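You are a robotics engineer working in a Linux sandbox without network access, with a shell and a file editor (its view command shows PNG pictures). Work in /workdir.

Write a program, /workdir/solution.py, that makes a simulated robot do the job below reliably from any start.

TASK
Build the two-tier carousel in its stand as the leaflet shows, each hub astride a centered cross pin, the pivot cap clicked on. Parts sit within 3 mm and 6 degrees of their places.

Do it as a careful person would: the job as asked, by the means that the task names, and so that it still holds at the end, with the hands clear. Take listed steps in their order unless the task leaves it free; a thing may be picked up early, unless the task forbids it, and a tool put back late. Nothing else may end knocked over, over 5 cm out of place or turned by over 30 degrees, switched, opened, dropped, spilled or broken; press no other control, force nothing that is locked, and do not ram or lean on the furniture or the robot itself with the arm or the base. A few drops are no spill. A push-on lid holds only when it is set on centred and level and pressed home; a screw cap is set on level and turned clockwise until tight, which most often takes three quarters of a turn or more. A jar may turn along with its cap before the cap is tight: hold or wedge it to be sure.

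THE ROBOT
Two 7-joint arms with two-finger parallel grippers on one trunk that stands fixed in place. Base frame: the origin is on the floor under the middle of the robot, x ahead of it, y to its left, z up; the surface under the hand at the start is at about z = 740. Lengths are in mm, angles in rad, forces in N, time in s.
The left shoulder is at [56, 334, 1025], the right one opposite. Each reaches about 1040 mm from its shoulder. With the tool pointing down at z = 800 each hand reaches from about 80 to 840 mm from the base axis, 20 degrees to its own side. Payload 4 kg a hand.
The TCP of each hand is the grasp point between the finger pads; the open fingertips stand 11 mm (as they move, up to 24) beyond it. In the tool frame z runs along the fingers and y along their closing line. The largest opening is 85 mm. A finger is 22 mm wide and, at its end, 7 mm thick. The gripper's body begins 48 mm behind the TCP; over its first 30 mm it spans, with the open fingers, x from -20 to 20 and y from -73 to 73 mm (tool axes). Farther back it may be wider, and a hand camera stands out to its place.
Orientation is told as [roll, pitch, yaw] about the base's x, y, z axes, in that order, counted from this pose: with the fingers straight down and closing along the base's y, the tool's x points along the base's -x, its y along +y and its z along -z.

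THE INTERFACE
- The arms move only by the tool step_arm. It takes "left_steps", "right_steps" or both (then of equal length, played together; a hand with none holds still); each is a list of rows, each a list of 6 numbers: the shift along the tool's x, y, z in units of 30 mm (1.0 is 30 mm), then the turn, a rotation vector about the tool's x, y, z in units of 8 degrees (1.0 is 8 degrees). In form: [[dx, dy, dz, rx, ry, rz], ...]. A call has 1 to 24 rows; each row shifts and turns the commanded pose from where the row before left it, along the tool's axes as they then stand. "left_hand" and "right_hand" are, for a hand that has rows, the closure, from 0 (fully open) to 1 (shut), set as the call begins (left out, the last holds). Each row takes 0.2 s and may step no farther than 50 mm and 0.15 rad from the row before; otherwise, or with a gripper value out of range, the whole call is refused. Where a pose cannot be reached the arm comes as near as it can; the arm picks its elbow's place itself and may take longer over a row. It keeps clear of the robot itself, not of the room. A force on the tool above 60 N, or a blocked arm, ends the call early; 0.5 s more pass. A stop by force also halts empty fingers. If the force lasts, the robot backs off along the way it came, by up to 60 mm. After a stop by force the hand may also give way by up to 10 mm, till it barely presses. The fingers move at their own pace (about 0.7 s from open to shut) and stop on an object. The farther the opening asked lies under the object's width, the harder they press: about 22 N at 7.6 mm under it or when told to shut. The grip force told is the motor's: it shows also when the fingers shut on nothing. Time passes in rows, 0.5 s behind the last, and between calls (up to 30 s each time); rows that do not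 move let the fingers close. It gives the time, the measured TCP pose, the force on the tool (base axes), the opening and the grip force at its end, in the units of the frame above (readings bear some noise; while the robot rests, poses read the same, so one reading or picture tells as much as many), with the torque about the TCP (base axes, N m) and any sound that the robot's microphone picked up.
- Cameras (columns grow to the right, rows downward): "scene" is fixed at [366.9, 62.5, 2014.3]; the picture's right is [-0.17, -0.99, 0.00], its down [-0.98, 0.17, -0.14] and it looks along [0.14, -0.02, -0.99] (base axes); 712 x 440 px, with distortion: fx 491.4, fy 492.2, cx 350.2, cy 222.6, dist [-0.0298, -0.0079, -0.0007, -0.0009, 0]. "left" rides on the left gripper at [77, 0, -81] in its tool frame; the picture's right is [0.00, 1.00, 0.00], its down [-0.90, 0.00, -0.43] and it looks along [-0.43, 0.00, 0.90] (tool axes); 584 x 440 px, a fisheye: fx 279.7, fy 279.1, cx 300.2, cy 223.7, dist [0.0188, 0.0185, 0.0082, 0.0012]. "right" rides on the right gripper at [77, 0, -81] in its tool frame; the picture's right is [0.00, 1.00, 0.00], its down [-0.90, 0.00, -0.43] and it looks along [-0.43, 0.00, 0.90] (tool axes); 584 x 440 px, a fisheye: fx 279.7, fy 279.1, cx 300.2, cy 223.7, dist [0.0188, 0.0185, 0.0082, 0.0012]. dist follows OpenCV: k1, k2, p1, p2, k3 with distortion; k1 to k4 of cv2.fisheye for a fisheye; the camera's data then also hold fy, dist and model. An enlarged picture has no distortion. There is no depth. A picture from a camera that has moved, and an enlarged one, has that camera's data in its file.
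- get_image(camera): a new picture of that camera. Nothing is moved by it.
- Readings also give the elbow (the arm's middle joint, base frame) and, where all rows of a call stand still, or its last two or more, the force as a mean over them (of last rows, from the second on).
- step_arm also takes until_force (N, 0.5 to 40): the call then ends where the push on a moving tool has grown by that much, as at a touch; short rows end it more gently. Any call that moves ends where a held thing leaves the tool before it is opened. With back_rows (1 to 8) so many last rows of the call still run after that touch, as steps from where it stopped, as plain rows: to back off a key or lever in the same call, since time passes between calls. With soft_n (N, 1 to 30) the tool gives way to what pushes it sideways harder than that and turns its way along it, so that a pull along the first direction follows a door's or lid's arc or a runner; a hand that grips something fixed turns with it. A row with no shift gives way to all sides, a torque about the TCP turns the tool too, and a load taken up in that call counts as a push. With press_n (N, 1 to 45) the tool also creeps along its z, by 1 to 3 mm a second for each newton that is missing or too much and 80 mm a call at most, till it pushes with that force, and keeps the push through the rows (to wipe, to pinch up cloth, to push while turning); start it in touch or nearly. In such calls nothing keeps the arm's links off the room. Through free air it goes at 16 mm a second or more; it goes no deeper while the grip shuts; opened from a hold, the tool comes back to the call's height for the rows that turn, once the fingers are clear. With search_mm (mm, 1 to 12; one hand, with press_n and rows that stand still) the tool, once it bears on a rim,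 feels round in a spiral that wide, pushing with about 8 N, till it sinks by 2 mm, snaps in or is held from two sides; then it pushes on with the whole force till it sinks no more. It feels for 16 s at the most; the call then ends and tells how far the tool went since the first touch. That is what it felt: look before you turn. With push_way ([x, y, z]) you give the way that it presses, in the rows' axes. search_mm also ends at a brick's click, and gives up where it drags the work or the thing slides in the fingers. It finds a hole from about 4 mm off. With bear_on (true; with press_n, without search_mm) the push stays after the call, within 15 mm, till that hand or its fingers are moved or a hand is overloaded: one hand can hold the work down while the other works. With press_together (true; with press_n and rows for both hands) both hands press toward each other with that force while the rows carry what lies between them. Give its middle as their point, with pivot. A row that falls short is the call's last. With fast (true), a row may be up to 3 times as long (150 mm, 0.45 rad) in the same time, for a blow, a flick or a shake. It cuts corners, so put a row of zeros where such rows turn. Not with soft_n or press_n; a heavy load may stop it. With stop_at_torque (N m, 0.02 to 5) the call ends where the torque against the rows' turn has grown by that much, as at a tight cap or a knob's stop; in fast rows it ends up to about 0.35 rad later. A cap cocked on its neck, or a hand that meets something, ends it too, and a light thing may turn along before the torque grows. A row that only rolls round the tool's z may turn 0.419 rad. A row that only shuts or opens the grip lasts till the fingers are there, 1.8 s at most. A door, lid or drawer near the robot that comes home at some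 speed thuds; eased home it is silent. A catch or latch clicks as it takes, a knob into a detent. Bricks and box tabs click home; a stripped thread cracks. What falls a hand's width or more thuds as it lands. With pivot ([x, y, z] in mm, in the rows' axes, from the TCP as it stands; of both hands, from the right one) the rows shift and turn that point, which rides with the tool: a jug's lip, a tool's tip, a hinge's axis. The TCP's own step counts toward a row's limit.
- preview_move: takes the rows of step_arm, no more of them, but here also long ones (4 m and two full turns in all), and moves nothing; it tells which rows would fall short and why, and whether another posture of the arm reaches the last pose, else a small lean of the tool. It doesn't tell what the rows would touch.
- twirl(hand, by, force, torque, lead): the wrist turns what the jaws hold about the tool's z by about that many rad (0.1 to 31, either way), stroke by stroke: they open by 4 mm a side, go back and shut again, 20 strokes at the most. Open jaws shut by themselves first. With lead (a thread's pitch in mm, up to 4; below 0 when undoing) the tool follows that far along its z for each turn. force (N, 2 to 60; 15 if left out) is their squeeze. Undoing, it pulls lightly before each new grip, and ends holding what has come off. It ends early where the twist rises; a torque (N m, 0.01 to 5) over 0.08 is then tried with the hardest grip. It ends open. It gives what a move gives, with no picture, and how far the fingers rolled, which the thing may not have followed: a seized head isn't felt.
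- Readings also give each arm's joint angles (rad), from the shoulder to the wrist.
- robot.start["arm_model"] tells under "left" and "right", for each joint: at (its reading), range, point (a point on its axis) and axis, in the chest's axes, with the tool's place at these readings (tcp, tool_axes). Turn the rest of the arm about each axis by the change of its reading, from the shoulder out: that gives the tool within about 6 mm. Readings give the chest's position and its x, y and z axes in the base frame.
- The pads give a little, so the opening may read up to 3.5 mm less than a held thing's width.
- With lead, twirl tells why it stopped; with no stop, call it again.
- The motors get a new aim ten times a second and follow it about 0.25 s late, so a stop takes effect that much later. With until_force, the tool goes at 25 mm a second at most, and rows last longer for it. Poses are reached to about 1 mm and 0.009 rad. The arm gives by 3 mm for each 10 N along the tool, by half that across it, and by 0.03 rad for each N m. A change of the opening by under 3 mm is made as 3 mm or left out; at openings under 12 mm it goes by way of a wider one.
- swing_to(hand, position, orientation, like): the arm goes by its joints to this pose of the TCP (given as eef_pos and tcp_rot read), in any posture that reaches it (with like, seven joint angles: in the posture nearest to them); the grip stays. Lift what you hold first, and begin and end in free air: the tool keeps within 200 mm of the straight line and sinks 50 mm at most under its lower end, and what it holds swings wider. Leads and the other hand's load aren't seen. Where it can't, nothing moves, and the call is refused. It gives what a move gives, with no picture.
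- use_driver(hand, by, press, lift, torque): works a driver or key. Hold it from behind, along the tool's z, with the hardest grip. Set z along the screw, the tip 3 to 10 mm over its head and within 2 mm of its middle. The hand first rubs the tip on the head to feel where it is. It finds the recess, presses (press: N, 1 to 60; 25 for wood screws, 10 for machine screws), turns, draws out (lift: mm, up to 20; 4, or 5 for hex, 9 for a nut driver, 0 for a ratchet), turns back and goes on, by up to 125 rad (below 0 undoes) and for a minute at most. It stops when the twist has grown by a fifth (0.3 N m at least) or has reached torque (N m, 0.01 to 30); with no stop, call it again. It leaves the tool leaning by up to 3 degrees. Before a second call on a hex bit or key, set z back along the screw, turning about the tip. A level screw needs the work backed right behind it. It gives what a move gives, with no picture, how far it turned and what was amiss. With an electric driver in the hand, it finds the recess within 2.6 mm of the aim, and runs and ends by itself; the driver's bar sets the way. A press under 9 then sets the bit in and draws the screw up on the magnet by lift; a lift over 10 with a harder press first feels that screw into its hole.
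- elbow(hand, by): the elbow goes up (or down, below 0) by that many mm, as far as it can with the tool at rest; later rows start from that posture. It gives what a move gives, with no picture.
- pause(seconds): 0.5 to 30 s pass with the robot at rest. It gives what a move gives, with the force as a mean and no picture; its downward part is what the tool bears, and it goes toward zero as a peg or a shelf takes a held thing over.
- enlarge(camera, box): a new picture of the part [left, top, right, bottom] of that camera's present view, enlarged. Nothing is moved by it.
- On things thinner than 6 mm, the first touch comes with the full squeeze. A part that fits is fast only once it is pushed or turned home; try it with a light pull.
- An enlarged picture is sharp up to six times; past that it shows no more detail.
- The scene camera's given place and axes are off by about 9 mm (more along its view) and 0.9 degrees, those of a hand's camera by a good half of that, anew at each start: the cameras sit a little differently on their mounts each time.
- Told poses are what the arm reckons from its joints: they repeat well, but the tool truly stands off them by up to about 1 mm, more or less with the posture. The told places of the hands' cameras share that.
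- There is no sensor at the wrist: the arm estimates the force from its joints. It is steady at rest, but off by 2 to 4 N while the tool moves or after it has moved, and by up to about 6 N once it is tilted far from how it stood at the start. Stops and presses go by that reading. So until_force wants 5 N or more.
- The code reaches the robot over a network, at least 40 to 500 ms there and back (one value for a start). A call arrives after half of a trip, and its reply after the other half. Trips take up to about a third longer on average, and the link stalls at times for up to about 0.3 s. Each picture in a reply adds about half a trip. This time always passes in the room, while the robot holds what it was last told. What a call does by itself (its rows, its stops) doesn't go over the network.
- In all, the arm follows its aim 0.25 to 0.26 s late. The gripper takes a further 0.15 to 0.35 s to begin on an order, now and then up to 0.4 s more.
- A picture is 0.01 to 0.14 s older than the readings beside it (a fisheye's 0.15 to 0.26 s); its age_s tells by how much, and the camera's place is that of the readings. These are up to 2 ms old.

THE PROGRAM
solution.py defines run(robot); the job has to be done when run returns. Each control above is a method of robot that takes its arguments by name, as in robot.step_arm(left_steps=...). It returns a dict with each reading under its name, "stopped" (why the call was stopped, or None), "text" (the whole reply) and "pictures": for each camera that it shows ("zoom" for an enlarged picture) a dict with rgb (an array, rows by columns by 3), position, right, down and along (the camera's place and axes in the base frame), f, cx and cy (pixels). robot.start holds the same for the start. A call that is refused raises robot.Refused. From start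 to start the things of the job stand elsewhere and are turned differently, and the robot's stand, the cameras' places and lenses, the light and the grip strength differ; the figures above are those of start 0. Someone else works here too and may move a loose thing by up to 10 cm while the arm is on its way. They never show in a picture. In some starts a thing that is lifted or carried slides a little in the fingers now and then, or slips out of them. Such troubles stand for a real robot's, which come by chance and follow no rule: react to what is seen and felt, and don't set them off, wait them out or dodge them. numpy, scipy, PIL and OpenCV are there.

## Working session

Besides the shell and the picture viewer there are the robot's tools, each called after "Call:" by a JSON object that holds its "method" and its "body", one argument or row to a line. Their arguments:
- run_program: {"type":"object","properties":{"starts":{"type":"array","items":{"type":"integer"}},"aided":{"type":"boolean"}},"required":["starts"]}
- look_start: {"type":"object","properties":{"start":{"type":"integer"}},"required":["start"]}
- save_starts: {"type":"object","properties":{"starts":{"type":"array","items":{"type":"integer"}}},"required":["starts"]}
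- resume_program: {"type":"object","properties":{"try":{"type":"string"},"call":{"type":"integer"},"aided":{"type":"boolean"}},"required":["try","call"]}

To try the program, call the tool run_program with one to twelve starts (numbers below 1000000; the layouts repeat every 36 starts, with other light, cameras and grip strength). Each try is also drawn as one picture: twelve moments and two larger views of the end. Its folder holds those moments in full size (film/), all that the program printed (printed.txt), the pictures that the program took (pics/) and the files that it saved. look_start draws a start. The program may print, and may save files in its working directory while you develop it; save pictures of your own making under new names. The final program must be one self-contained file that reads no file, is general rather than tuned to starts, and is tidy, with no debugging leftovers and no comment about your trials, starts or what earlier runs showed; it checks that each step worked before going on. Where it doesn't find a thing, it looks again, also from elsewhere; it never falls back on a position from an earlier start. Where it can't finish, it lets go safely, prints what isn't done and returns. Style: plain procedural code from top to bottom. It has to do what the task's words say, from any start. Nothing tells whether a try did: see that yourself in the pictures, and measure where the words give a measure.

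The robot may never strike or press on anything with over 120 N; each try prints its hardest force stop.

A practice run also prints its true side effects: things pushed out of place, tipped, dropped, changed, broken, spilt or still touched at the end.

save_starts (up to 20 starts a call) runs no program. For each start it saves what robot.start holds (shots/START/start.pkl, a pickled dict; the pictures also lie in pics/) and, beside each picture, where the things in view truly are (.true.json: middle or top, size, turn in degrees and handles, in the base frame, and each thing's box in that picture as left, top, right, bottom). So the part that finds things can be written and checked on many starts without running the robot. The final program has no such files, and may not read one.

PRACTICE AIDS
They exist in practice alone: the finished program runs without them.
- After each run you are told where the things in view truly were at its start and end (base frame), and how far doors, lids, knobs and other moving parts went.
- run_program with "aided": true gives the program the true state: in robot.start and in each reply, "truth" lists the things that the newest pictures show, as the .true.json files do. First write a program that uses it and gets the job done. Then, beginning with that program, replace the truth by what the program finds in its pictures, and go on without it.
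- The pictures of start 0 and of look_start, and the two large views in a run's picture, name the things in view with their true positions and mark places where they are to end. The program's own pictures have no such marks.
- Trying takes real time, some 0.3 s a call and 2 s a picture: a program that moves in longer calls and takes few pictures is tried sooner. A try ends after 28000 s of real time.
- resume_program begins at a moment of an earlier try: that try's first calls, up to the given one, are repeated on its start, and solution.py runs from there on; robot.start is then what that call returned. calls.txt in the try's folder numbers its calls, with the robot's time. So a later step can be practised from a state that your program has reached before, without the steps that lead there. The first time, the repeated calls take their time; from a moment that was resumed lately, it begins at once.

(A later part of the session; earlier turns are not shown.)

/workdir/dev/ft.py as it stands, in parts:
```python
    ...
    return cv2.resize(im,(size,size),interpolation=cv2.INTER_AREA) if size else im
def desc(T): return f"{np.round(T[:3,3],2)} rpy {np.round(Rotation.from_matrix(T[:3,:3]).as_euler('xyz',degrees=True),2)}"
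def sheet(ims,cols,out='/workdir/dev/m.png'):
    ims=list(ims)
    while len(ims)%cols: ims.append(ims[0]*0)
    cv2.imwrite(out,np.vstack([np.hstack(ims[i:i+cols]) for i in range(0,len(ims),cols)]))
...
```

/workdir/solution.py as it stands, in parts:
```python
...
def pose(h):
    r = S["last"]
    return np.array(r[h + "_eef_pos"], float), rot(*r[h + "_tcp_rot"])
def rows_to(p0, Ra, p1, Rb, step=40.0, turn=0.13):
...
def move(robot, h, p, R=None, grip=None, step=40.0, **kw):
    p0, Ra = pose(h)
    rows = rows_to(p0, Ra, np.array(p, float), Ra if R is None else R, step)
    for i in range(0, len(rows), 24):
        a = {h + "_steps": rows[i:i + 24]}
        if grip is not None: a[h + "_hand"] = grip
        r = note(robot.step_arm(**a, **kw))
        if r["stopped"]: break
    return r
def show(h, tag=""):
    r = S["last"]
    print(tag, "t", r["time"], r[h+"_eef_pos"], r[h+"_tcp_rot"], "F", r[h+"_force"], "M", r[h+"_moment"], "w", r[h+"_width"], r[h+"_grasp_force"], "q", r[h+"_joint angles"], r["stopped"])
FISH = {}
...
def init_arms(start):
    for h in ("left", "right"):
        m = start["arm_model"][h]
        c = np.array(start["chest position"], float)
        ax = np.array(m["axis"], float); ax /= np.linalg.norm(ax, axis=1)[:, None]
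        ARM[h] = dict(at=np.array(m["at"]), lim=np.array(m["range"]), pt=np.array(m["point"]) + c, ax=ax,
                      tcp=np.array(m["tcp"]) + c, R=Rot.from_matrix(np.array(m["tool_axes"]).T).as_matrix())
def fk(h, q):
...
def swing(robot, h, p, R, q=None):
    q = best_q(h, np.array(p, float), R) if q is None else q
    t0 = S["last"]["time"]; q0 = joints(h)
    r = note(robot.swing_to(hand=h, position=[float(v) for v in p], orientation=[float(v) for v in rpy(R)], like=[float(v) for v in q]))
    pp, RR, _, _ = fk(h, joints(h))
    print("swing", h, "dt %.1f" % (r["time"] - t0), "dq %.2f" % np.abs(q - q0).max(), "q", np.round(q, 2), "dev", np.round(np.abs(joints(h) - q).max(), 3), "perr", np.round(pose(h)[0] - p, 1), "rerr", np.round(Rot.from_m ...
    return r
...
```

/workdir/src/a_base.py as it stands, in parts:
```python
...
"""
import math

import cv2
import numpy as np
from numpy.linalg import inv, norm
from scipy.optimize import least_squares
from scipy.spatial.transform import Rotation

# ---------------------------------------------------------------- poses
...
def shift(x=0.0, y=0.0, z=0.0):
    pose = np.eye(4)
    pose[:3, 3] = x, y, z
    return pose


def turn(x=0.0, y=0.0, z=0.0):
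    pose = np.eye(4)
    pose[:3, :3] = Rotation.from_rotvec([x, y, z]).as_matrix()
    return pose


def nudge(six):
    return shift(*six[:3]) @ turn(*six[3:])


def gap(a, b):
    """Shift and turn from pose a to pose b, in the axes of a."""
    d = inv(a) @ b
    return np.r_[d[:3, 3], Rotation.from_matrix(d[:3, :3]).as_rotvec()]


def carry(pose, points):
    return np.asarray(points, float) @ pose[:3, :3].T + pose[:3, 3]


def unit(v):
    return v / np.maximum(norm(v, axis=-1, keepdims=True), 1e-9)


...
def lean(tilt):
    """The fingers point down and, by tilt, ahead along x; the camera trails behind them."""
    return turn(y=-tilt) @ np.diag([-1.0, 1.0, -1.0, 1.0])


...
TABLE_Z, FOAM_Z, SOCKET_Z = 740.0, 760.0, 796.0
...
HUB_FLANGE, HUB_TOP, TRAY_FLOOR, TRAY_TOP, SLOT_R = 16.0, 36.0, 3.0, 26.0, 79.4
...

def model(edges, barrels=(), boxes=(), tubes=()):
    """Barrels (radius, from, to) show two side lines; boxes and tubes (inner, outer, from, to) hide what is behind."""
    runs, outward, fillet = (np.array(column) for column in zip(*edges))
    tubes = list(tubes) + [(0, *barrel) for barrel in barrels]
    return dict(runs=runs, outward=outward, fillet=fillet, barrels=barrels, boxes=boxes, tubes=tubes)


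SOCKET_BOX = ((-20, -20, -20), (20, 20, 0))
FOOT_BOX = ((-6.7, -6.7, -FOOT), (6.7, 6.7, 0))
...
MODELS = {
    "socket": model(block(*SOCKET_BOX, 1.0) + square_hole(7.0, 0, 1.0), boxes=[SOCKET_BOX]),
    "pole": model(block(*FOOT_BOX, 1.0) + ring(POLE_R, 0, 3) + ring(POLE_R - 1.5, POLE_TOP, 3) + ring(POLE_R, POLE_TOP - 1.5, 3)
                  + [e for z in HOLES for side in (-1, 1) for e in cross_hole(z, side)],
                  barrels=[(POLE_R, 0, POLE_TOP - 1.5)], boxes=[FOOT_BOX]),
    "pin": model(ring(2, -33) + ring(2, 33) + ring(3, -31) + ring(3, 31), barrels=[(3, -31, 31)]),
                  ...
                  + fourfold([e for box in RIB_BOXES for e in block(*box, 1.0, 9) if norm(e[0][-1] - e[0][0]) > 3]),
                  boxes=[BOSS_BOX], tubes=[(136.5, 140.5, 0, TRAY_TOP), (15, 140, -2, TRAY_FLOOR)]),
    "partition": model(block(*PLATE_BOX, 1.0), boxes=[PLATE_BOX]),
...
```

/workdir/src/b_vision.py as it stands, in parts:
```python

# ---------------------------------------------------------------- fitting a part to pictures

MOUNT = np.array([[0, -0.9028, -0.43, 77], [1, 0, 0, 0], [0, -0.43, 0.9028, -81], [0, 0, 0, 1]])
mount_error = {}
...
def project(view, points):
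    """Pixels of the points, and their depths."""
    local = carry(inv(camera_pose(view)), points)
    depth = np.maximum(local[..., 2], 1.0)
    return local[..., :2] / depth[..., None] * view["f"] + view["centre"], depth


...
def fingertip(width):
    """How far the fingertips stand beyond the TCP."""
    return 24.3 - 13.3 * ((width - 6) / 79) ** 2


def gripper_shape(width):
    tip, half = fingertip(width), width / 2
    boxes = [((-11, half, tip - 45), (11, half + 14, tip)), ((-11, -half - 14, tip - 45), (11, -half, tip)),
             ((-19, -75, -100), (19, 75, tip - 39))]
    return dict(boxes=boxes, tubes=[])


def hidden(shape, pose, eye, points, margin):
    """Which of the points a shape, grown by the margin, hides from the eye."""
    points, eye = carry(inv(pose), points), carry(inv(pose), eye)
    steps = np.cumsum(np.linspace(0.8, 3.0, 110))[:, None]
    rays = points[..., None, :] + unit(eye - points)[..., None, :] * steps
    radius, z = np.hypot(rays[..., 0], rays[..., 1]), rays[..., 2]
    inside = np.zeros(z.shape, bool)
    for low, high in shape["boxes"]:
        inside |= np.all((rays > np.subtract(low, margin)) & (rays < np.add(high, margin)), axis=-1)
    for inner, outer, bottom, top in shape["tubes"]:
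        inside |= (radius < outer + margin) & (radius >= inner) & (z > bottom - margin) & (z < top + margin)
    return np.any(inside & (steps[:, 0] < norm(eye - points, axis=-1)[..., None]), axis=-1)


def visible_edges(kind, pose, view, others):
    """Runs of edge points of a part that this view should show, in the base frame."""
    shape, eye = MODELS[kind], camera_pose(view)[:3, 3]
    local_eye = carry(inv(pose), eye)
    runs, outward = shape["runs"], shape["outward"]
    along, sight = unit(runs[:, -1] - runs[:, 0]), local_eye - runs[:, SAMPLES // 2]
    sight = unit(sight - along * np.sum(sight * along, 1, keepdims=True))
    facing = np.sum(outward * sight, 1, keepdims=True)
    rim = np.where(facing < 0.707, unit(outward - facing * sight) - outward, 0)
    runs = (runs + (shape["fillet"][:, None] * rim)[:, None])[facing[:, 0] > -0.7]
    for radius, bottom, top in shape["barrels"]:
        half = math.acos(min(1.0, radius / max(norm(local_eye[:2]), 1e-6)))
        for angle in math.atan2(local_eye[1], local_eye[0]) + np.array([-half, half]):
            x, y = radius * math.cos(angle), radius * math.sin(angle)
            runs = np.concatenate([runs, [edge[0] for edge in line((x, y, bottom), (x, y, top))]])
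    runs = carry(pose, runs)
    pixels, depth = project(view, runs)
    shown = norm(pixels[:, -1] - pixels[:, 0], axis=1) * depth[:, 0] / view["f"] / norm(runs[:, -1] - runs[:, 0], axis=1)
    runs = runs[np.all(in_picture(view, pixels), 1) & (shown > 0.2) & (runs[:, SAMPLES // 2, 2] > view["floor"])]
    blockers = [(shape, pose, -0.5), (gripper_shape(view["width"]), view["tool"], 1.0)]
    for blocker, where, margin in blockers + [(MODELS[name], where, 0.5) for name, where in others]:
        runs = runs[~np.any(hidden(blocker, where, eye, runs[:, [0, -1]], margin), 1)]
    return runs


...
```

```bash
cd /workdir && cat > src/c_arms.py <<'EOF'
# ---------------------------------------------------------------- talking to the robot

HANDS = ("right", "left")
ROW_UNITS = np.array([30.0] * 3 + [math.radians(8)] * 3)
session, now, aim, opening = {}, {}, {}, {}
parts, held = {}, {}


class Trouble(Exception):
    """A step did not go as it should."""


def kind_of(name):
    return name.split()[0]


def call(control, **arguments):
    now.update(getattr(session["robot"], control)(**arguments))
    session["at rest"] = control in ("pause", "enlarge")
    return now["stopped"]


def rest():
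    if not session["at rest"]:
        call("pause", seconds=0.5)


def tool(hand):
    pose = shift(*now[hand + "_eef_pos"])
    pose[:3, :3] = Rotation.from_euler("xyz", now[hand + "_tcp_rot"]).as_matrix()
    return pose @ lean(0)


def joints(hand):
    return np.array(now[hand + "_joint angles"], float)


def move(hand, goal, pace=25.0, **options):
    """Takes the tool straight to a pose, by at most pace mm a row. Returns why it stopped short, if it did."""
    way = gap(aim[hand], goal)
    count = max(1, math.ceil(norm(way[:3]) / pace), math.ceil(norm(way[3:]) / 0.1))
    poses = [aim[hand] @ nudge(way * k / count) for k in range(count + 1)]
    rows = [(gap(a, b) / ROW_UNITS).tolist() for a, b in zip(poses, poses[1:])]
    for first in range(0, count, 24):
        stopped = call("step_arm", **{hand + "_steps": rows[first:first + 24]}, **options)
        if stopped:
            aim[hand] = tool(hand)
            return stopped
    aim[hand] = goal
    return None


def settle(hand, goal, watched=(0, 0, 0), within=0.35):
    """Takes the tool to a pose, and trims it until a point in the tool's frame is where it should be."""
    move(hand, goal, 10)
    for _ in range(4):
        rest()
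        miss = carry(goal, watched) - carry(tool(hand), watched)
        if norm(miss) < within:
            break
        move(hand, shift(*(miss if norm(miss) > 1 else 0.7 * miss)) @ aim[hand])
    aim[hand] = shift(*(carry(tool(hand), watched) - carry(goal, watched))) @ goal


def grip(hand, width):
    opening[hand] = width
    call("step_arm", **{hand + "_steps": [[0.0] * 6], hand + "_hand": 1 - width / 85})


def look(hand, point, radius, floor=0.0):
    """An enlarged picture of the ball round a point; edges below the floor are taken as hidden."""
    rest()
    lens = session["lenses"][hand]
    ray = carry(inv(tool(hand) @ MOUNT @ nudge(mount_error[hand])), point)
    middle = [lens["cx"], lens["cy"]] + lens["f"] * math.atan2(norm(ray[:2]), ray[2]) * unit(ray[:2])
    half = np.clip(lens["f"] * math.atan(radius / norm(ray)), 48, 170)
    corner = np.clip(middle - half, 0, np.array(lens["rgb"].shape[1::-1]) - 2 * half)
    call("enlarge", camera=hand, box=[int(v) for v in np.r_[corner, corner + 2 * half]])
    picture, where = now["pictures"]["zoom"], tool(hand)
    axes = np.transpose([picture["right"], picture["down"], picture["along"]])
    where[:3, :3] = Rotation.from_matrix(axes @ MOUNT[:3, :3].T).as_matrix()
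    return dict(hand=hand, tool=where, width=now[hand + "_width"], f=picture["f"], centre=np.array([picture["cx"], picture["cy"]]),
                image=np.log(picture["rgb"].astype(np.float32) + 12), floor=floor)


# ---------------------------------------------------------------- planning the arms' ways

ARM_RADIUS = 52.0
TRUNK = solid([((-400, -260, 0), (110, 260, 1500))])
LEAFLET = solid([((0, -1000, 0), (500, 1000, 330))])
arms, furniture = {}, [(TRUNK, np.eye(4))]


def learn_arm(hand, start):
    told = start["arm_model"][hand]
    chest = shift(*start["chest position"])
    chest[:3, :3] = np.transpose(start["chest axes"])
    points, axes = carry(chest, told["point"]), unit(np.array(told["axis"]) @ chest[:3, :3].T)
    twists = np.zeros((7, 4, 4))
    twists[:, :3, :3] = np.cross(np.eye(3), axes[:, None])
    twists[:, :3, 3] = np.cross(points, axes)
    end = shift(*told["tcp"])
    end[:3, :3] = Rotation.from_matrix(np.transpose(told["tool_axes"])).as_matrix()
    arms[hand] = dict(at=np.array(told["at"]), range=np.array(told["range"]), points=points, axes=axes, twists=twists, tool=chest @ end)


def forward(hand, q):
    """Tool poses, joint places and joint axes for a batch of joint angles."""
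    arm = arms[hand]
    angle = (np.atleast_2d(q) - arm["at"])[..., None, None]
    frames = np.eye(4) + np.sin(angle) * arm["twists"] + (1 - np.cos(angle)) * (arm["twists"] @ arm["twists"])
    for joint in range(1, 7):
        frames[:, joint] = frames[:, joint - 1] @ frames[:, joint]
    points, axes = (np.einsum("njab,jb->nja", frames[..., :3, :3], arm[key]) for key in ("points", "axes"))
    return frames[:, -1] @ arm["tool"], points + frames[..., :3, 3], axes


def solve(hand, q, goals, rounds):
    """Joint angles near q for the goals, with the elbow up, and whether they reach them."""
    readiness = np.array([1, 1, 1, 1, 2, 2, 6])
    for _ in range(rounds):
        poses, points, axes = forward(hand, q)
        twist = Rotation.from_matrix(goals[:, :3, :3] @ poses[:, :3, :3].transpose(0, 2, 1)).as_rotvec()
        error = np.c_[(goals[:, :3, 3] - poses[:, :3, 3]) / 300, twist]
        effect = np.concatenate([np.cross(axes, poses[:, None, :3, 3] - points) / 300, axes], 2)
        eased = effect * readiness[:, None]
        step = (eased @ np.linalg.solve(effect.transpose(0, 2, 1) @ eased + 2e-3 * np.eye(6), error[..., None]))[..., 0]
        q = q + step / np.maximum(1, 1.5 * np.abs(step).max(1, keepdims=True))
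        q[:, [1, 3]] = np.maximum(q[:, [1, 3]], 0.05)
    return q, norm(error, axis=1) < 0.004


def arm_spine(points):
    """Points along the middle of the upper arm, the forearm and the wrist."""
    ends = np.stack([points[:, 2], points[:, 3], points[:, 5], points[:, 5] + 1.05 * (points[:, 6] - points[:, 5])], 1)
    share = np.linspace(0, 1, 8)[:, None, None]
    return (ends[:, None, :-1] * (1 - share) + ends[:, None, 1:] * share).reshape(len(points), -1, 3)


def clearance(hand, q, width, load=None, skip=(), floor=FOAM_Z):
    """For each posture, how near the arm, the hand and its load (name, pose in the hand) come to anything else."""
    poses, points, _ = forward(hand, q)
    body = hand_skin(width)
    if load:
        body = np.vstack([body, carry(load[1], MODELS[kind_of(load[0])]["skin"])])
    spine = arm_spine(points)
    cloud = np.concatenate([spine, body @ poses[:, :3, :3].transpose(0, 2, 1) + poses[:, None, :3, 3]], 1)
    free = cloud[..., 2] - floor
    things = [(MODELS[kind_of(name)], pose) for name, pose in parts.items() if name not in skip]
    for shape, pose in furniture + things:
        near = np.abs(cloud - pose[:3, 3]).max(-1) < shape["size"] + 2 * ARM_RADIUS
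        free[near] = np.minimum(free[near], distance(shape, pose, cloud[near]))
    other = HANDS[hand == "right"]
    other_tool, other_points, _ = forward(other, joints(other))
    other_spine = np.vstack([arm_spine(other_points)[0], carry(other_tool[0], [(0, 0, -20), (0, 0, -75), (40, 0, -115)])])
    free = np.minimum(free, cKDTree(other_spine).query(cloud)[0] - 1.6 * ARM_RADIUS)
    free[:, :spine.shape[1]] -= ARM_RADIUS
    return free.min(1)


def postures(hand, ways, width, skip=(), floor=FOAM_Z):
    """For each way (tool poses passed in turn): the best posture to begin it in, and its ease, which is negative if there is none."""
    ways, arm = np.array(ways), arms[hand]
    swivel = np.tile([-1.0, -0.5, 0, 0.5, 1.0], len(ways))
    goals = np.repeat(ways, 5, 0)
    wrist = goals[:, 0, :3, 3] - 309 * goals[:, 0, :3, 2] - arm["points"][1]
    q = np.tile([0, 0.7, 0, 1.4, 0, 1.0, 0], (len(goals), 1))
    q[:, 0], q[:, 2] = arm["axes"][0, 2] * np.arctan2(wrist[:, 1], wrist[:, 0]) + swivel, 0.8 * swivel
    q = (solve(hand, q, goals[:, 0], 16)[0] + math.pi) % (2 * math.pi) - math.pi
    passed, margin = [], np.full(len(q), 0.4)
    for goal in goals.transpose(1, 0, 2, 3):
        q, reached = solve(hand, q, goal, 6)
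        limits = np.minimum(q - arm["range"][:, 0], arm["range"][:, 1] - q).min(1)
        margin = np.min([margin, limits - 0.08, q[:, 3] - 0.3, np.abs(q[:, 5]) + 0.05, np.where(reached, 1, -1)], 0)
        passed.append(q)
    ease = margin / 0.4
    able = ease > 0
    for q in passed if able.any() else []:
        ease[able] = np.minimum(ease[able], clearance(hand, q[able], width, None, skip, floor) / 12)
    ease *= np.exp(-0.1 * np.abs(swivel) - 0.08 * np.abs(passed[0] - joints(hand)).max(1))
    best = ease.reshape(-1, 5).argmax(1) + 5 * np.arange(len(ways))
    return passed[0][best], ease[best]


def route(hand, goal):
    """Postures that lead to the goal posture by straight joint moves that touch nothing."""
    random = np.random.default_rng(0)
    ends = np.array([joints(hand), goal])
    share = np.r_[np.repeat([0, 1], 4), random.uniform(0, 1, 60)][:, None]
    lift = np.r_[np.outer([50, 120, 220, 330] * 2, [0, 0, 1]), random.uniform([-160, -130, 0], [60, 130, 380], (60, 3))]
    between = ends[0] + share * (ends[1] - ends[0])
    poses = forward(hand, between)[0]
    poses[:, :3, 3] += lift
    nodes = np.vstack([ends, solve(hand, between, poses, 10)[0]])
    load = (hand, opening[hand] if hand not in held else now[hand + "_width"], held.get(hand), held.get(hand, ())[:1])
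    room = clearance(hand, nodes, *load[1:])
    limits = arms[hand]["range"]
    usable = (room > 30) & np.all((nodes > limits[:, 0] + 0.05) & (nodes < limits[:, 1] - 0.05), 1) & (nodes[:, 3] > 0.3)
    usable[:2] = True
    nodes, room = nodes[usable], room[usable]
    apart = np.abs(nodes[:, None] - nodes)
    cost = 0.5 + apart.max(-1) + 0.3 * apart[..., :4].sum(-1)
    cleared = set()
    while True:
        before, path = dijkstra(cost, indices=1, return_predecessors=True)[1], [0]
        if before[0] < 0:
            raise Trouble("there is no free way for the %s arm" % hand)
        while path[-1] != 1:
            path.append(before[path[-1]])
        legs = [leg for leg in zip(path, path[1:]) if leg not in cleared]
        if not legs:
            return nodes[path[1:]]
        a, b = legs[0]
        q = np.linspace(nodes[a], nodes[b], 4 + int(apart[a, b] @ [35, 35, 25, 25, 15, 15, 6]))
        places = forward(hand, q)[0][:, :3, 3]
        direct = norm(places - np.linspace(places[0], places[-1], len(q)), axis=1).max() < 150
        direct &= places[:, 2].min() > places[[0, -1], 2].min() - 35
        if direct and clearance(hand, q, *load[1:]).min() > min(24, room[a] - 3, room[b] - 3):
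            cleared.add((a, b))
        else:
            cost[a, b] = cost[b, a] = 0


def travel(hand, goal, posture=None):
    """Swings the arm to a tool pose, round whatever is in the way."""
    if posture is None:
        (posture,), (ease,) = postures(hand, [[goal]], opening[hand], held.get(hand, ())[:1])
        if ease <= 0:
            raise Trouble("a place is out of the %s arm's reach" % hand)
    nodes = route(hand, posture)
    for q, pose in zip(nodes, [*forward(hand, nodes)[0][:-1], goal]):
        angles = Rotation.from_matrix((pose @ lean(0))[:3, :3]).as_euler("xyz")
        stopped = call("swing_to", hand=hand, position=pose[:3, 3].tolist(), orientation=angles.tolist(), like=q.tolist())
        aim[hand] = tool(hand) if stopped else pose
        if stopped:
            raise Trouble("the %s arm was stopped on its way: %s" % (hand, stopped))
EOF
python3 - <<'EOF'
s=open('/workdir/src/a_base.py').read()
s=s.replace('''from scipy.spatial.transform import Rotation
''','''from scipy.sparse.csgraph import dijkstra
from scipy.spatial import cKDTree
from scipy.spatial.transform import Rotation
''')
old=s[s.index("def model(edges"):s.index("SOCKET_BOX =")]
new='''def solid(boxes=(), tubes=()):
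    """A body of boxes (low corner, high corner) and of tubes round z (inner radius, outer radius, from, to)."""
    return dict(boxes=boxes, tubes=tubes, size=max(norm(np.abs(box).max(0)) for box in [*boxes, *[[t[1:]] for t in tubes]]))


def distance(shape, pose, points):
    """How far the points lie outside a body."""
    x, y, z = np.moveaxis(carry(inv(pose), points), -1, 0)
    radius = np.hypot(x, y)
    sides = [(a[0] - x, x - b[0], a[1] - y, y - b[1], a[2] - z, z - b[2]) for a, b in shape["boxes"]]
    sides += [((inner or -outer) - radius, radius - outer, bottom - z, z - top) for inner, outer, bottom, top in shape["tubes"]]
    return reduce(np.minimum, [reduce(np.maximum, side) for side in sides])


def skin(shape, pitch):
    """Points all over a body."""
    def spaced(a, b):
        return np.linspace(a, b, math.ceil((b - a) / pitch) + 1)
    points = [(x, y, z) for a, b in shape["boxes"] for x, y, z in product(*map(spaced, a, b))
              if x in (a[0], b[0]) or y in (a[1], b[1]) or z in (a[2], b[2])]
    for inner, outer, bottom, top in shape["tubes"]:
        points += [(r * math.cos(s / r), r * math.sin(s / r), z)
                   for r in spaced(inner or outer, outer) for s in spaced(0, 6 * r) for z in spaced(bottom, top)]
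    return np.array(points)


def model(edges, barrels=(), boxes=(), tubes=()):
    """A body with its edges. A barrel (radius, from, to) is a full tube that shows two side lines."""
    runs, outward, fillet = (np.array(column) for column in zip(*edges))
    shape = solid(boxes, [*tubes, *[(0, *barrel) for barrel in barrels]])
    return dict(shape, runs=runs, outward=outward, fillet=fillet, barrels=barrels, skin=skin(shape, 16))


'''
s=s.replace(old,new)
s=s.replace("import math\n","import math\nfrom functools import lru_cache, reduce\nfrom itertools import product\n")
s=s.replace('boxes=[SOCKET_BOX]),','boxes=[SOCKET_BOX, ((-90, -90, -56), (90, 90, -20))]),')
s=s.replace("tubes=[(136.5, 140.5, 0, TRAY_TOP), (15, 140, -2, TRAY_FLOOR)]","tubes=[(137, 140, 0, TRAY_TOP), (15, 140, 0, TRAY_FLOOR)]")
open('/workdir/src/a_base.py','w').write(s)
s=open('/workdir/src/b_vision.py').read()
old=s[s.index("def gripper_shape"):s.index("def visible_edges")]
new='''def gripper_shape(width):
    tip, half, span = fingertip(width), width / 2, 64 + width / 8.5
    finger = [((-11, half, tip - 6), (11, half + 7, tip)), ((-11, half, tip - 39), (11, half + 14, tip - 6))]
    mirrored = [((a[0], -b[1], a[2]), (b[0], -a[1], b[2])) for a, b in finger]
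    return solid(finger + mirrored + [((-20, -half - 30, -55), (20, half + 30, tip - 39)), ((-20, -span, -105), (20, span, -50))])


@lru_cache(None)
def hand_skin(width):
    behind = solid([((-53, -15, -117), (-29, 15, -79)), ((0, -48, -166), (76, 48, -128))], [(0, 38, -128, -95)])
    camera = product(((62, -88), (73, -83), (84, -78), (90, -90), (96, -101), (75, -111)), (-13, 0, 13))
    return np.vstack([skin(gripper_shape(width), 15), skin(behind, 17), [(x, y, z) for (x, z), y in camera]])


def hidden(shape, pose, eye, points, margin):
    """Which of the points a body, grown by the margin, hides from the eye."""
    steps = np.cumsum(np.linspace(0.8, 3.0, 110))
    rays = points[..., None, :] + unit(eye - points)[..., None, :] * steps[:, None]
    return np.any((distance(shape, pose, rays) < margin) & (steps < norm(eye - points, axis=-1)[..., None]), axis=-1)


'''
s=s.replace(old,new)
open('/workdir/src/b_vision.py','w').write(s)
EOF
cat > dev/build.py <<'EOF'
"""build.py [devscript]: concatenates src/*.py (+ dev logging + a dev script) into solution.py"""
import sys,glob
s="\n\n".join(open(f).read().rstrip("\n")+"\n" for f in sorted(glob.glob('/workdir/src/*.py')))
if len(sys.argv)>1:
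    s+="\n\n"+open('/workdir/dev/log.py').read()
    for f in sys.argv[1:]:
        if f!='log': s+="\n\n"+open(f).read()
open('/workdir/solution.py','w').write(s)
compile(s,'solution.py','exec')
EOF
cat > dev/env.py <<'EOF'
import glob,pickle,time,sys,json
for _f in sorted(glob.glob('/workdir/src/*.py')): exec(compile(open(_f).read(),_f,'exec'))
np.set_printoptions(suppress=True,precision=2,linewidth=170)
def desc(T): return f"{np.round(T[:3,3],2)} rpy {np.round(Rotation.from_matrix(T[:3,:3]).as_euler('xyz',degrees=True),2)}"
def sheet(ims,cols,out='/workdir/dev/m.png'):
    ims=list(ims); h=max(i.shape[0] for i in ims); w=max(i.shape[1] for i in ims)
    ims=[np.pad(i,((0,h-i.shape[0]),(0,w-i.shape[1]),(0,0))) for i in ims]
    while len(ims)%cols: ims.append(ims[0]*0)
    cv2.imwrite(out,np.vstack([np.hstack(ims[i:i+cols]) for i in range(0,len(ims),cols)]))
def picture(v):
    return np.clip((np.exp(v['image'])-12)*(150/np.percentile(np.exp(v['image']),70)),0,255).astype(np.uint8)[...,::-1].copy()
def overlay(things,v,size=None,text=''):
    im=picture(v)
    for (kind,pose,others),col in zip(things,[(0,0,255),(0,255,0),(255,0,0),(0,255,255)]*9):
        runs=visible_edges(kind,pose,v,others)
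        for run in project(v,runs)[0]:
            for p in run[1::4]: cv2.circle(im,tuple(int(round(c*8)) for c in p),9,col,-1,cv2.LINE_AA,3)
    im=im[::-1,::-1].copy()
    im=cv2.resize(im,(size,size),interpolation=cv2.INTER_AREA) if size else im
    cv2.putText(im,text,(3,12),0,0.42,(0,255,255),1)
    return im
def offline(n=0):
    s=pickle.load(open(f'/workdir/shots/{n}/start.pkl','rb')); now.update(s)
    for h in HANDS: learn_arm(h,s); opening[h]=85; mount_error[h]=np.zeros(6)
    return s
EOF
cat > /tmp/t1.py <<'EOF'
exec(open('/workdir/dev/env.py').read())
for n in range(20):
    s=offline(n); print(n,s['chest position'],np.array(s['chest axes']).round(3).ravel(),[np.round(gap(forward(h,joints(h))[0][0],tool(h)),3).max() for h in HANDS]) if n%5==0 else 0
offline(0)
print(len(hand_skin(85)),{k:(len(m['skin']),round(m['size'])) for k,m in MODELS.items()})
parts['socket']=shift(530,46,796); parts['pole']=shift(530,46,796); parts['tray 1']=shift(530,46,850)
ways=[[shift(530,46,z)@turn(z=a)@shift(-7,0,0)@lean(0.73) for z in (1130,1000,1030)] for a in np.radians(np.arange(-180,180,15))]
for h in HANDS:
    t=time.time(); q,e=postures(h,ways,30,('pole',)); print(h,time.time()-t); print(e); 
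t=time.time(); q,e=postures('right',ways,30,('pole',)); print(q[12:20])
t=time.time(); print(route('right',q[e.argmax()]),time.time()-t)
EOF
python3 /tmp/t1.py
```

```text
0 [-0.1, -0.0, 1024.7] [1. 0. 0. 0. 1. 0. 0. 0. 1.] [np.float64(0.222), np.float64(0.171)]
5 [-0.1, 0.0, 1024.8] [1. 0. 0. 0. 1. 0. 0. 0. 1.] [np.float64(0.002), np.float64(0.002)]
10 [-0.1, -0.0, 1024.9] [1. 0. 0. 0. 1. 0. 0. 0. 1.] [np.float64(0.244), np.float64(0.307)]
15 [0.1, 0.1, 1024.7] [1. 0. 0. 0. 1. 0. 0. 0. 1.] [np.float64(0.002), np.float64(0.227)]
577 {'socket': (478, 139), 'pole': (111, 278), 'pin': (15, 44), 'hub': (50, 42), 'tray': (915, 142), 'partition': (90, 62), 'collar': (38, 29), 'cap': (27, 34)}
right 0.09481048583984375
[-5.24 -1.9  -1.82 -1.84 -1.84 -1.76 -1.78 -1.62 -1.81 -0.36  0.31 -0.28 -1.01 -0.11 -0.75 -0.15  0.58  0.66  0.68  0.73  0.46 -1.64 -1.54 -1.69]
left 0.08853340148925781
[-1.64 -1.68 -1.59 -0.15  0.41  0.71  0.72  0.67  0.65  0.4   0.04 -1.21 -3.49 -5.79 -7.86 -6.53 -0.17 -0.31 -1.55 -1.67 -1.93 -1.83 -1.75 -1.67]
[[ 0.49  0.46 -0.77  1.38  1.05  1.25  1.72]
 [ 0.28  0.38 -0.86  1.51  0.96  0.99  1.98]
 [ 1.36  0.24  0.78  1.63 -0.13  0.62  3.08]
 [ 0.29  0.23 -0.4   1.6   0.    0.6  -3.01]
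 [ 0.13  0.29 -0.47  1.54 -0.31  0.72 -2.47]
 [ 0.05  0.38 -0.5   1.41 -0.43  0.91 -2.12]
 [ 0.04  0.51 -0.51  1.23 -0.45  1.15 -1.9 ]
 [ 0.27  0.6  -0.07  1.   -0.69  1.49 -1.6 ]]
[[ 0.27  0.6  -0.07  1.   -0.69  1.49 -1.6 ]] 0.07326889038085938
```

```bash
cd /workdir && cat > /tmp/t1.py <<'EOF'
exec(open('/workdir/dev/env.py').read())
offline(0)
h='right'
for a in (-30,-15,0,15,30,45):
  for z in (1130,1000):
    g=shift(530,46,z)@turn(z=math.radians(a))@shift(-7,0,0)@lean(0.73)
    sw=np.array([-1,-.5,0,.5,1.]); goals=np.array([g]*5); arm=arms[h]
    wrist = goals[:, :3, 3] - 309 * goals[:, :3, 2] - arm["points"][1]
    q = np.tile([0, 0.7, 0, 1.4, 0, 1.0, 0], (5, 1))
    q[:, 0], q[:, 2] = arm["axes"][0, 2] * np.arctan2(wrist[:, 1], wrist[:, 0]) + sw, 0.8 * sw
    q,ok=solve(h,q,goals,16); q=(q+math.pi)%(2*math.pi)-math.pi
    print(a,z); print(np.c_[q,ok,clearance(h,q,30)])
EOF
python3 /tmp/t1.py
```

```text
-30 1130
[[  0.76   0.7   -0.65   0.94   1.12   1.75   1.42   1.     4.46]
 [  0.9    0.65  -0.31   0.95   0.91   1.63   1.49   1.   -13.75]
 [  1.08   0.62   0.09   0.96   0.67   1.53   1.6    1.   -33.66]
 [  1.28   0.65   0.53   0.98   0.41   1.45   1.74   1.   -53.98]
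 [  1.43   0.72   0.94   0.98   0.12   1.4    1.9    1.   -70.96]]
-30 1000
[[  0.71   0.79  -0.65   1.24   1.15   1.54   1.14   1.    18.07]
 [  0.87   0.72  -0.31   1.25   0.95   1.39   1.22   1.    -4.16]
 [  1.08   0.69   0.09   1.26   0.72   1.25   1.35   1.   -28.7 ]
 [  1.31   0.73   0.52   1.27   0.43   1.14   1.53   1.   -54.47]
 [  1.48   0.81   0.89   1.28   0.12   1.09   1.75   1.   -76.02]]
-15 1130
[[  0.64   0.57  -0.71   1.19   1.09   1.51   1.54   1.    -4.09]
 [  0.82   0.5   -0.35   1.2    0.9    1.38   1.62   1.   -24.27]
 [  1.06   0.48   0.07   1.21   0.69   1.27   1.73   1.   -44.5 ]
 [  1.32   0.5    0.52   1.23   0.45   1.18   1.88   1.   -65.45]
 [  1.52   0.58   0.93   1.24   0.17   1.13   2.06   1.   -84.65]]
-15 1000
[[  0.62   0.68  -0.69   1.47   1.21   1.32   1.23   1.    12.45]
 [  0.81   0.6   -0.34   1.48   1.02   1.15   1.32   1.   -11.73]
 [  1.07   0.57   0.08   1.49   0.8    1.     1.45   1.   -37.02]
 [  1.34   0.6    0.52   1.5    0.51   0.88   1.65   1.   -62.77]
 [  1.53   0.69   0.89   1.51   0.17   0.81   1.91   1.   -85.45]]
0 1130
[[  0.49   0.46  -0.77   1.38   1.05   1.25   1.72   1.   -14.53]
 [  0.71   0.39  -0.39   1.39   0.86   1.13   1.81   1.   -26.75]
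 [  1.     0.35   0.04   1.4    0.67   1.03   1.93   1.   -46.31]
 [  1.31   0.37   0.51   1.42   0.45   0.95   2.08   1.   -66.64]
 [  1.55   0.44   0.92   1.43   0.19   0.9    2.28   1.   -91.24]]
0 1000
[[  0.49   0.59  -0.74   1.65   1.27   1.08   1.36   1.     5.98]
 [  0.72   0.5   -0.37   1.66   1.09   0.9    1.45   1.   -18.41]
 [  1.02   0.47   0.07   1.67   0.87   0.75   1.59   1.   -42.25]
 [  1.31   0.5    0.51   1.68   0.58   0.62   1.82   1.   -65.35]
 [  1.53   0.58   0.87   1.69   0.2    0.55   2.13   1.   -85.78]]
15 1130
[[  0.28   0.38  -0.86   1.51   0.96   0.99   1.98   1.     0.63]
 [  0.56   0.29  -0.44   1.52   0.75   0.88   2.11   1.   -19.63]
 [  0.9    0.26   0.03   1.53   0.56   0.8    2.24   1.   -42.5 ]
 [  1.24   0.27   0.48   1.55   0.35   0.74   2.4    1.   -64.68]
 [  1.51   0.32   0.87   1.56   0.11   0.71   2.6    1.   -86.31]]
15 1000
[[  0.34   0.51  -0.79   1.78   1.32   0.82   1.55   1.    -0.52]
 [  0.6    0.42  -0.39   1.79   1.14   0.63   1.64   1.   -20.92]
 [  0.92   0.39   0.06   1.8    0.89   0.49   1.82   1.   -38.32]
 [  1.22   0.41   0.46   1.82   0.56   0.38   2.1    1.   -58.67]
 [  1.41   0.46   0.75   1.82   0.16   0.34   2.45   1.   -74.57]]
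30 1130
[[  0.42   0.24  -0.43   1.59   0.47   0.66   2.6    1.   -12.04]
 [  0.56   0.22  -0.24   1.6    0.37   0.64   2.67   1.   -22.64]
 [  0.75   0.21  -0.01   1.6    0.27   0.63   2.75   1.   -34.44]
 [  1.1    0.21   0.43   1.62   0.06   0.61   2.92   1.   -55.26]
 [  1.36   0.24   0.78   1.63  -0.13   0.62   3.08   1.   -74.08]]
30 1000
[[  0.51   0.37  -0.32   1.87  -2.17  -0.34  -1.08   1.   -14.83]
 [  1.32   0.41   0.77   1.9   -0.67   0.26  -2.73   1.   -67.54]
 [  0.73   0.35  -0.03   1.87   0.68   0.26   2.31   1.   -28.15]
 [  0.85   0.34   0.13   1.88   0.47   0.23   2.5    1.   -35.73]
 [  1.01   0.35   0.33   1.89   0.13   0.21   2.81   1.   -45.93]]
45 1130
[[  0.08   0.27  -0.68   1.59   0.18   0.61   3.13   1.    15.6 ]
 [  0.29   0.23  -0.4    1.6    0.     0.6   -3.01   1.    -3.5 ]
 [  0.61   0.2    0.     1.61  -0.2    0.61  -2.84   1.   -26.8 ]
 [  0.86   0.2    0.31   1.62  -0.34   0.63  -2.73   1.   -41.07]
 [  1.08   0.22   0.58   1.63  -0.46   0.66  -2.63   1.   -54.31]]
45 1000
[[  0.46   0.35  -0.2    1.88  -0.21   0.2   -2.78   1.   -14.31]
 [  0.62   0.34   0.01   1.88  -0.55   0.23  -2.47   1.   -22.67]
 [  0.65   0.34   0.05   1.88  -0.61   0.24  -2.42   1.   -24.24]
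 [  0.15   0.41  -0.62   1.86   0.63   0.24   2.72   1.    11.58]
 [  0.88   0.35   0.35   1.89   2.22  -0.31   0.99   1.   -38.21]]
```

```bash
cd /workdir && python3 - <<'EOF'
s=open('/workdir/src/c_arms.py').read()
s=s.replace("TRUNK = solid([((-400, -260, 0), (110, 260, 1500))])","TRUNK = solid([((-400, -120, 0), (0, 120, 2000)), ((-400, -390, 0), (115, 390, 1060))])")
open('/workdir/src/c_arms.py','w').write(s)
EOF
cat > /tmp/t1.py <<'EOF'
exec(open('/workdir/dev/env.py').read())
offline(0)
for X,Y in ((530,46),(530,-160),(330,80),(330,-160)):
  parts['socket']=shift(X,Y,796); parts['pole']=shift(X,Y,796)
  A=np.arange(-120,121,15)
  ways=[[shift(X,Y,z)@turn(z=a)@shift(-7,0,0)@lean(0.73) for z in (1130,1000,880)] for a in np.radians(A)]
  print(X,Y,A)
  for h in HANDS:
    o=HANDS[h=='right']; keep=now[o+'_joint angles']
    now[o+'_joint angles']=postures(o,[[shift(300,Y+(480 if o=='left' else -480),1080)@turn(z=math.pi)@lean(0)]],85)[0][0]
    q,e=postures(h,ways,30,('pole',)); print(h,e); now[o+'_joint angles']=keep
EOF
python3 /tmp/t1.py
```

```text
530 46 [-120 -105  -90  -75  -60  -45  -30  -15    0   15   30   45   60   75   90  105  120]
right [-1.84 -1.76 -1.78 -1.62 -1.81  0.47  0.94  0.95  0.95  0.9   0.68  0.52  0.66  0.71  0.72  0.73  0.46]
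left [ 0.41  0.71  0.72  0.71  0.67  0.44  0.18  0.65  0.87  0.87  0.87  0.81  0.39 -0.31 -1.55 -1.56 -1.93]
530 -160 [-120 -105  -90  -75  -60  -45  -30  -15    0   15   30   45   60   75   90  105  120]
right [-1.55 -0.78 -0.07  0.51  0.88  0.93  0.94  0.67  0.38 -2.02 -1.5   0.37  0.61  0.73  0.74  0.66  0.25]
left [-0.27  0.71  0.7   0.68  0.64  0.21  0.85  0.86  0.86  0.84 -1.87 -1.64 -1.67 -1.65 -1.86 -1.98 -4.67]
330 80 [-120 -105  -90  -75  -60  -45  -30  -15    0   15   30   45   60   75   90  105  120]
right [-1.45 -1.56 -1.56 -1.06 -0.28  0.21 -0.49 -1.37 -1.39 -1.4  -0.51 -1.98 -1.51 -1.55  0.44  0.73  0.74]
left [ 0.7   0.42 -1.62 -1.52 -1.6  -1.65 -1.67 -1.54 -1.72 -1.36 -0.49  0.53  0.36  0.08 -0.13 -0.41 -0.63]
330 -160 [-120 -105  -90  -75  -60  -45  -30  -15    0   15   30   45   60   75   90  105  120]
right [-0.32 -0.09 -0.06 -0.17  0.55  0.61 -1.98 -1.91 -1.54 -1.63 -1.69 -1.58 -1.48 -1.59 -1.67  0.43  0.63]
left [ 0.72  0.71  0.69  0.56  0.21  0.69 -0.49 -1.32 -1.3  -1.29 -0.17 -0.51 -1.59 -1.72 -1.93 -1.79 -1.77]
```

```bash
cd /workdir && python3 - <<'EOF'
s=open('/workdir/src/c_arms.py').read()
s=s.replace("((-400, -390, 0), (115, 390, 1060))])","((0, -390, 0), (115, -275, 1060)), ((0, 275, 0), (115, 390, 1060))])")
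open('/workdir/src/c_arms.py','w').write(s)
EOF
cat > /tmp/t2.py <<'EOF'
exec(open('/workdir/dev/env.py').read())
offline(0)
h='right'
for X,Y in ((330,80),(330,-160),(530,-160)):
 for a in (-30,0,30,60):
    sw=np.array([-1,-.5,0,.5,1.]); arm=arms[h]; out=[]
    for z in (1130,1080,1030,980,930,880):
        g=shift(X,Y,z)@turn(z=math.radians(a))@shift(-7,0,0)@lean(0.73); goals=np.array([g]*5)
        if z==1130:
            wrist = goals[:, :3, 3] - 309 * goals[:, :3, 2] - arm["points"][1]
            q = np.tile([0, 0.7, 0, 1.4, 0, 1.0, 0], (5, 1))
            q[:, 0], q[:, 2] = arm["axes"][0, 2] * np.arctan2(wrist[:, 1], wrist[:, 0]) + sw, 0.8 * sw
            q,ok=solve(h,q,goals,16); q=(q+math.pi)%(2*math.pi)-math.pi
        q,ok=solve(h,q,goals,8)
        if z in(1130,880): out.append(np.c_[q,ok])
    print(X,Y,a); print(np.hstack(out)[::2])
EOF
python3 /tmp/t2.py; python3 - <<'EOF'
import json,glob
for n in range(20):
    t=json.load(open(glob.glob(f'/workdir/shots/{n}/pics/*scene*.true.json')[0]))['things']
    g=lambda nm:[(int(x['centre'][0]),int(x['centre'][1]),int(x['yaw'])) for x in t if x['name']==nm]
    print(n,g('carousel stand'),g('carousel pole'),g('tray hub')[:1],g('cross pin')[:1],g('carousel tray'),g('tray partition')[:1])
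EOF
```

```text
330 80 -30
[[ 1.05  0.62 -0.71  1.12  1.01  1.95  1.05  1.    1.03  0.89 -0.67  1.53  1.1   1.54  0.56  1.  ]
 [ 1.45  0.52  0.07  1.14  0.65  1.72  1.26  1.    1.43  0.77  0.04  1.55  0.7   1.21  0.83  1.  ]
 [ 1.89  0.64  0.97  1.16  0.22  1.57  1.59  1.    1.87  0.91  0.83  1.57  0.11  1.02  1.33  1.  ]]
330 80 0
[[ 0.86  0.36 -0.81  1.52  0.99  1.5   1.35  1.    0.95  0.74 -0.71  1.93  1.37  1.24  0.67  1.  ]
 [ 1.47  0.26  0.05  1.54  0.74  1.3   1.53  1.    1.48  0.6   0.06  1.95  1.07  0.81  0.86  1.  ]
 [ 2.14  0.35  0.99  1.56  0.43  1.14  1.79  1.    2.01  0.74  0.87  1.97  0.37  0.48  1.48  1.  ]]
330 80 30
[[ 0.46  0.08 -0.89  1.79  0.76  0.89  1.97  1.    0.74  0.62 -0.77  2.24  1.81  0.91  0.77  1.  ]
 [ 1.34  0.05  0.05  1.82  0.66  0.85  2.04  0.    1.38  0.47  0.12  2.27  1.9   0.46  0.57  1.  ]
 [ 2.3   0.05  1.03  1.84  0.65  0.83  2.07  0.    2.01  0.66  1.02  2.29  0.53 -0.15  1.84  1.  ]]
330 80 60
[[-0.41  0.05 -1.2   1.88 -0.43  0.62 -2.66  0.    1.28  0.45  0.45  2.39  0.59 -0.47 -3.67  1.  ]
 [ 0.8   0.05 -0.13  1.9  -0.15  0.58 -2.93  0.    0.49  0.51 -0.59  2.36 -0.44 -0.44 -2.53  1.  ]
 [ 2.28  0.05  1.14  1.94  0.43  0.61  2.85  0.    1.62  0.56  0.93  2.4  -2.24  0.66  5.38  1.  ]]
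330 -160 -30
[[ 0.3   0.05 -0.94  1.85  0.7   1.49  1.25  0.    0.61  0.65 -0.91  2.32  1.2   1.33  0.2   1.  ]
 [ 1.27  0.05  0.01  1.88  0.71  1.51  1.23  0.    1.27  0.44  0.    2.34  1.02  0.87  0.47  1.  ]
 [ 2.39  0.05  1.04  1.9   0.78  1.58  1.14  0.    2.    0.62  1.02  2.37  0.47  0.48  1.13  1.  ]]
330 -160 0
[[-1.44  0.05 -0.56  2.22 -1.02  1.61 -2.28  0.   -4.34  0.44  0.96  2.7   2.15  0.33 -0.08  1.  ]
 [ 1.16  0.05 -0.06  2.13  0.72  1.19  1.71  0.    1.1   0.34 -0.18  2.67  1.72  0.76  0.21  1.  ]
 [ 3.08  0.05  0.79  2.23  0.94  2.03  0.75  0.    2.19  0.91  1.69  2.7   1.27 -0.45  1.    1.  ]]
330 -160 30
[[-3.33  0.05  0.25  2.43  0.87  2.01  1.03  0.   -5.02  0.41  1.03  2.93  3.71  0.88 -0.44  1.  ]
 [ 0.51  0.05 -0.06  2.21  0.    0.95  3.1   0.    0.05  0.47 -0.89  2.89 -0.64 -0.95  3.53  1.  ]
 [ 2.92  0.05  0.37  2.4   0.95  1.96  1.13  0.    1.28  0.43  1.09  2.93  3.75  0.9  -0.47  1.  ]]
330 -160 60
[[-3.49  0.05 -0.25  2.51  0.76  1.95  1.55  0.   -5.64  0.46  1.05  2.75 -1.62  1.1   6.04  1.  ]
 [-0.43  0.05 -0.21  2.14 -0.82  1.26 -1.65  0.   -0.45  0.37 -0.46  2.71 -2.05  0.54 -0.02  1.  ]
 [ 1.46  0.05  0.66  2.12  0.39  1.07 -2.97  0.    0.69  0.49  1.14  2.75 -1.59  1.16 -0.25  1.  ]]
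530 -160 -30
[[ 0.16  0.32 -0.82  1.57  0.98  1.39  1.46  1.    0.28  0.71 -0.71  1.98  1.45  1.16  0.72  1.  ]
 [ 0.81  0.22  0.05  1.59  0.74  1.2   1.63  1.    0.82  0.58  0.08  2.    1.18  0.72  0.87  1.  ]
 [ 1.51  0.3   0.99  1.61  0.45  1.05  1.87  1.    1.36  0.73  0.88  2.02  0.42  0.35  1.54  1.  ]]
530 -160 0
[[-0.3   0.06 -0.91  1.81  0.65  0.77  2.19  1.    0.02  0.61 -0.77  2.27  1.94  0.83  0.82  1.  ]
 [ 0.63  0.05  0.05  1.83  0.57  0.74  2.24  0.    0.67  0.46  0.12  2.29  2.19  0.4   0.43  1.  ]
 [ 1.63  0.05  1.05  1.86  0.6   0.74  2.23  0.    1.22  0.59  0.88  2.31  0.29 -0.23  2.25  1.  ]]
530 -160 30
[[-0.89  0.05 -1.08  1.85 -0.38  0.63 -2.58  0.   -0.02  0.47 -0.3   2.33  0.23 -0.34 -3.07  1.  ]
 [ 0.1   0.05 -0.12  1.87 -0.36  0.62 -2.61  0.    0.21  0.44 -0.01  2.34 -2.6   0.4  -0.27  1.  ]
 [ 1.35  0.05  1.06  1.9  -0.15  0.59 -2.78  0.    0.9   0.59  0.94  2.36 -2.07  0.77 -0.91  1.  ]]
530 -160 60
[[-0.83  0.27 -0.99  1.66 -0.45  0.92 -1.99  1.   -0.66  0.75 -0.9   2.09 -0.45  0.15 -1.63  1.  ]
 [-0.11  0.15 -0.07  1.69 -0.73  1.05 -1.77  1.   -0.14  0.54 -0.12  2.11 -1.4   0.58 -0.8   1.  ]
 [ 0.68  0.17  0.86  1.71 -0.89  1.18 -1.64  1.    0.5   0.63  0.77  2.13 -1.56  1.07 -0.75  1.  ]]
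0 [(530, 46, 164)] [(823, -237, 3)] [(731, -125, -87)] [(723, -421, -87)] [(481, 442, -121), (481, -360, 20)] [(765, 486, 0)]
1 [(489, -49, 60)] [(777, -365, 0)] [(692, -248, -90)] [(669, -543, -90)] [(420, 308, -146), (430, -444, 125)] [(714, 335, 1)]
2 [(364, -95, -41)] [(671, -375, -5)] [(597, -250, -95)] [(545, -542, -95)] [(335, 274, 125), (340, -408, -91)] [(615, 336, 0)]
3 [(470, -72, -153)] [(836, -303, -1)] [(754, -184, -91)] [(722, -478, -91)] [(489, 381, -100), (496, -409, 27)] [(765, 386, 0)]
4 [(505, -86, 102)] [(827, -340, 3)] [(737, -227, -87)] [(726, -523, -87)] [(495, 320, -174), (493, -420, 160)] [(765, 386, 0)]
5 [(424, 64, 91)] [(775, -262, 0)] [(690, -145, -90)] [(665, -440, -90)] [(404, 404, -37), (414, -407, -109)] [(715, 436, 0)]
6 [(517, 8, 121)] [(842, -210, 0)] [(757, -93, -90)] [(733, -388, -90)] [(510, 456, 79), (504, -367, 172)] [(775, 484, 0)]
7 [(414, -157, 81)] [(780, -404, -2)] [(700, -283, -92)] [(664, -577, -92)] [(439, 162, 165), (462, -492, -101)] [(733, 285, -5)]
8 [(333, -160, 5)] [(657, -441, -2)] [(576, -321, -92)] [(541, -615, -92)] [(342, 200, -170), (354, -420, 87)] [(621, 286, -2)]
9 [(344, -154, -124)] [(671, -442, 0)] [(586, -325, -90)] [(560, -620, -90)] [(366, 251, 176), (325, -563, 156)] [(625, 283, -3)]
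10 [(508, -75, 68)] [(825, -312, 0)] [(740, -195, -90)] [(715, -490, -90)] [(491, 281, 0), (494, -466, 68)] [(784, 382, -5)]
11 [(477, -11, -19)] [(788, -320, -2)] [(706, -200, -92)] [(673, -494, -92)] [(415, 324, -160), (444, -404, -159)] [(747, 383, -7)]
12 [(455, -25, -17)] [(778, -200, 1)] [(692, -84, -89)] [(671, -379, -89)] [(418, 483, 63), (440, -350, 149)] [(716, 483, 0)]
13 [(489, -69, 82)] [(805, -275, 6)] [(708, -167, -84)] [(715, -463, -84)] [(489, 298, 116), (471, -363, 5)] [(765, 436, 0)]
14 [(456, 81, 6)] [(776, -173, 2)] [(686, -58, -88)] [(672, -354, -88)] [(428, 427, 136), (403, -275, -32)] [(715, 486, 0)]
15 [(399, 4, 38)] [(728, -212, 4)] [(635, -100, -86)] [(631, -396, -86)] [(398, 340, -84), (402, -356, -173)] [(642, 433, 4)]
16 [(444, 59, 177)] [(831, -222, -4)] [(755, -99, -94)] [(708, -391, -94)] [(528, 425, -85), (493, -306, -166)] [(769, 436, 0)]
17 [(332, -29, -1)] [(723, -307, -4)] [(645, -184, -94)] [(602, -477, -94)] [(387, 334, -63), (401, -427, -174)] [(665, 336, 0)]
18 [(383, -147, 180)] [(770, -436, 0)] [(685, -319, -90)] [(659, -614, -90)] [(431, 172, 159), (462, -453, -83)] [(715, 286, 0)]
19 [(366, 7, -10)] [(676, -178, 3)] [(585, -66, -87)] [(576, -361, -87)] [(345, 350, -176), (361, -378, 170)] [(615, 486, 0)]
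```

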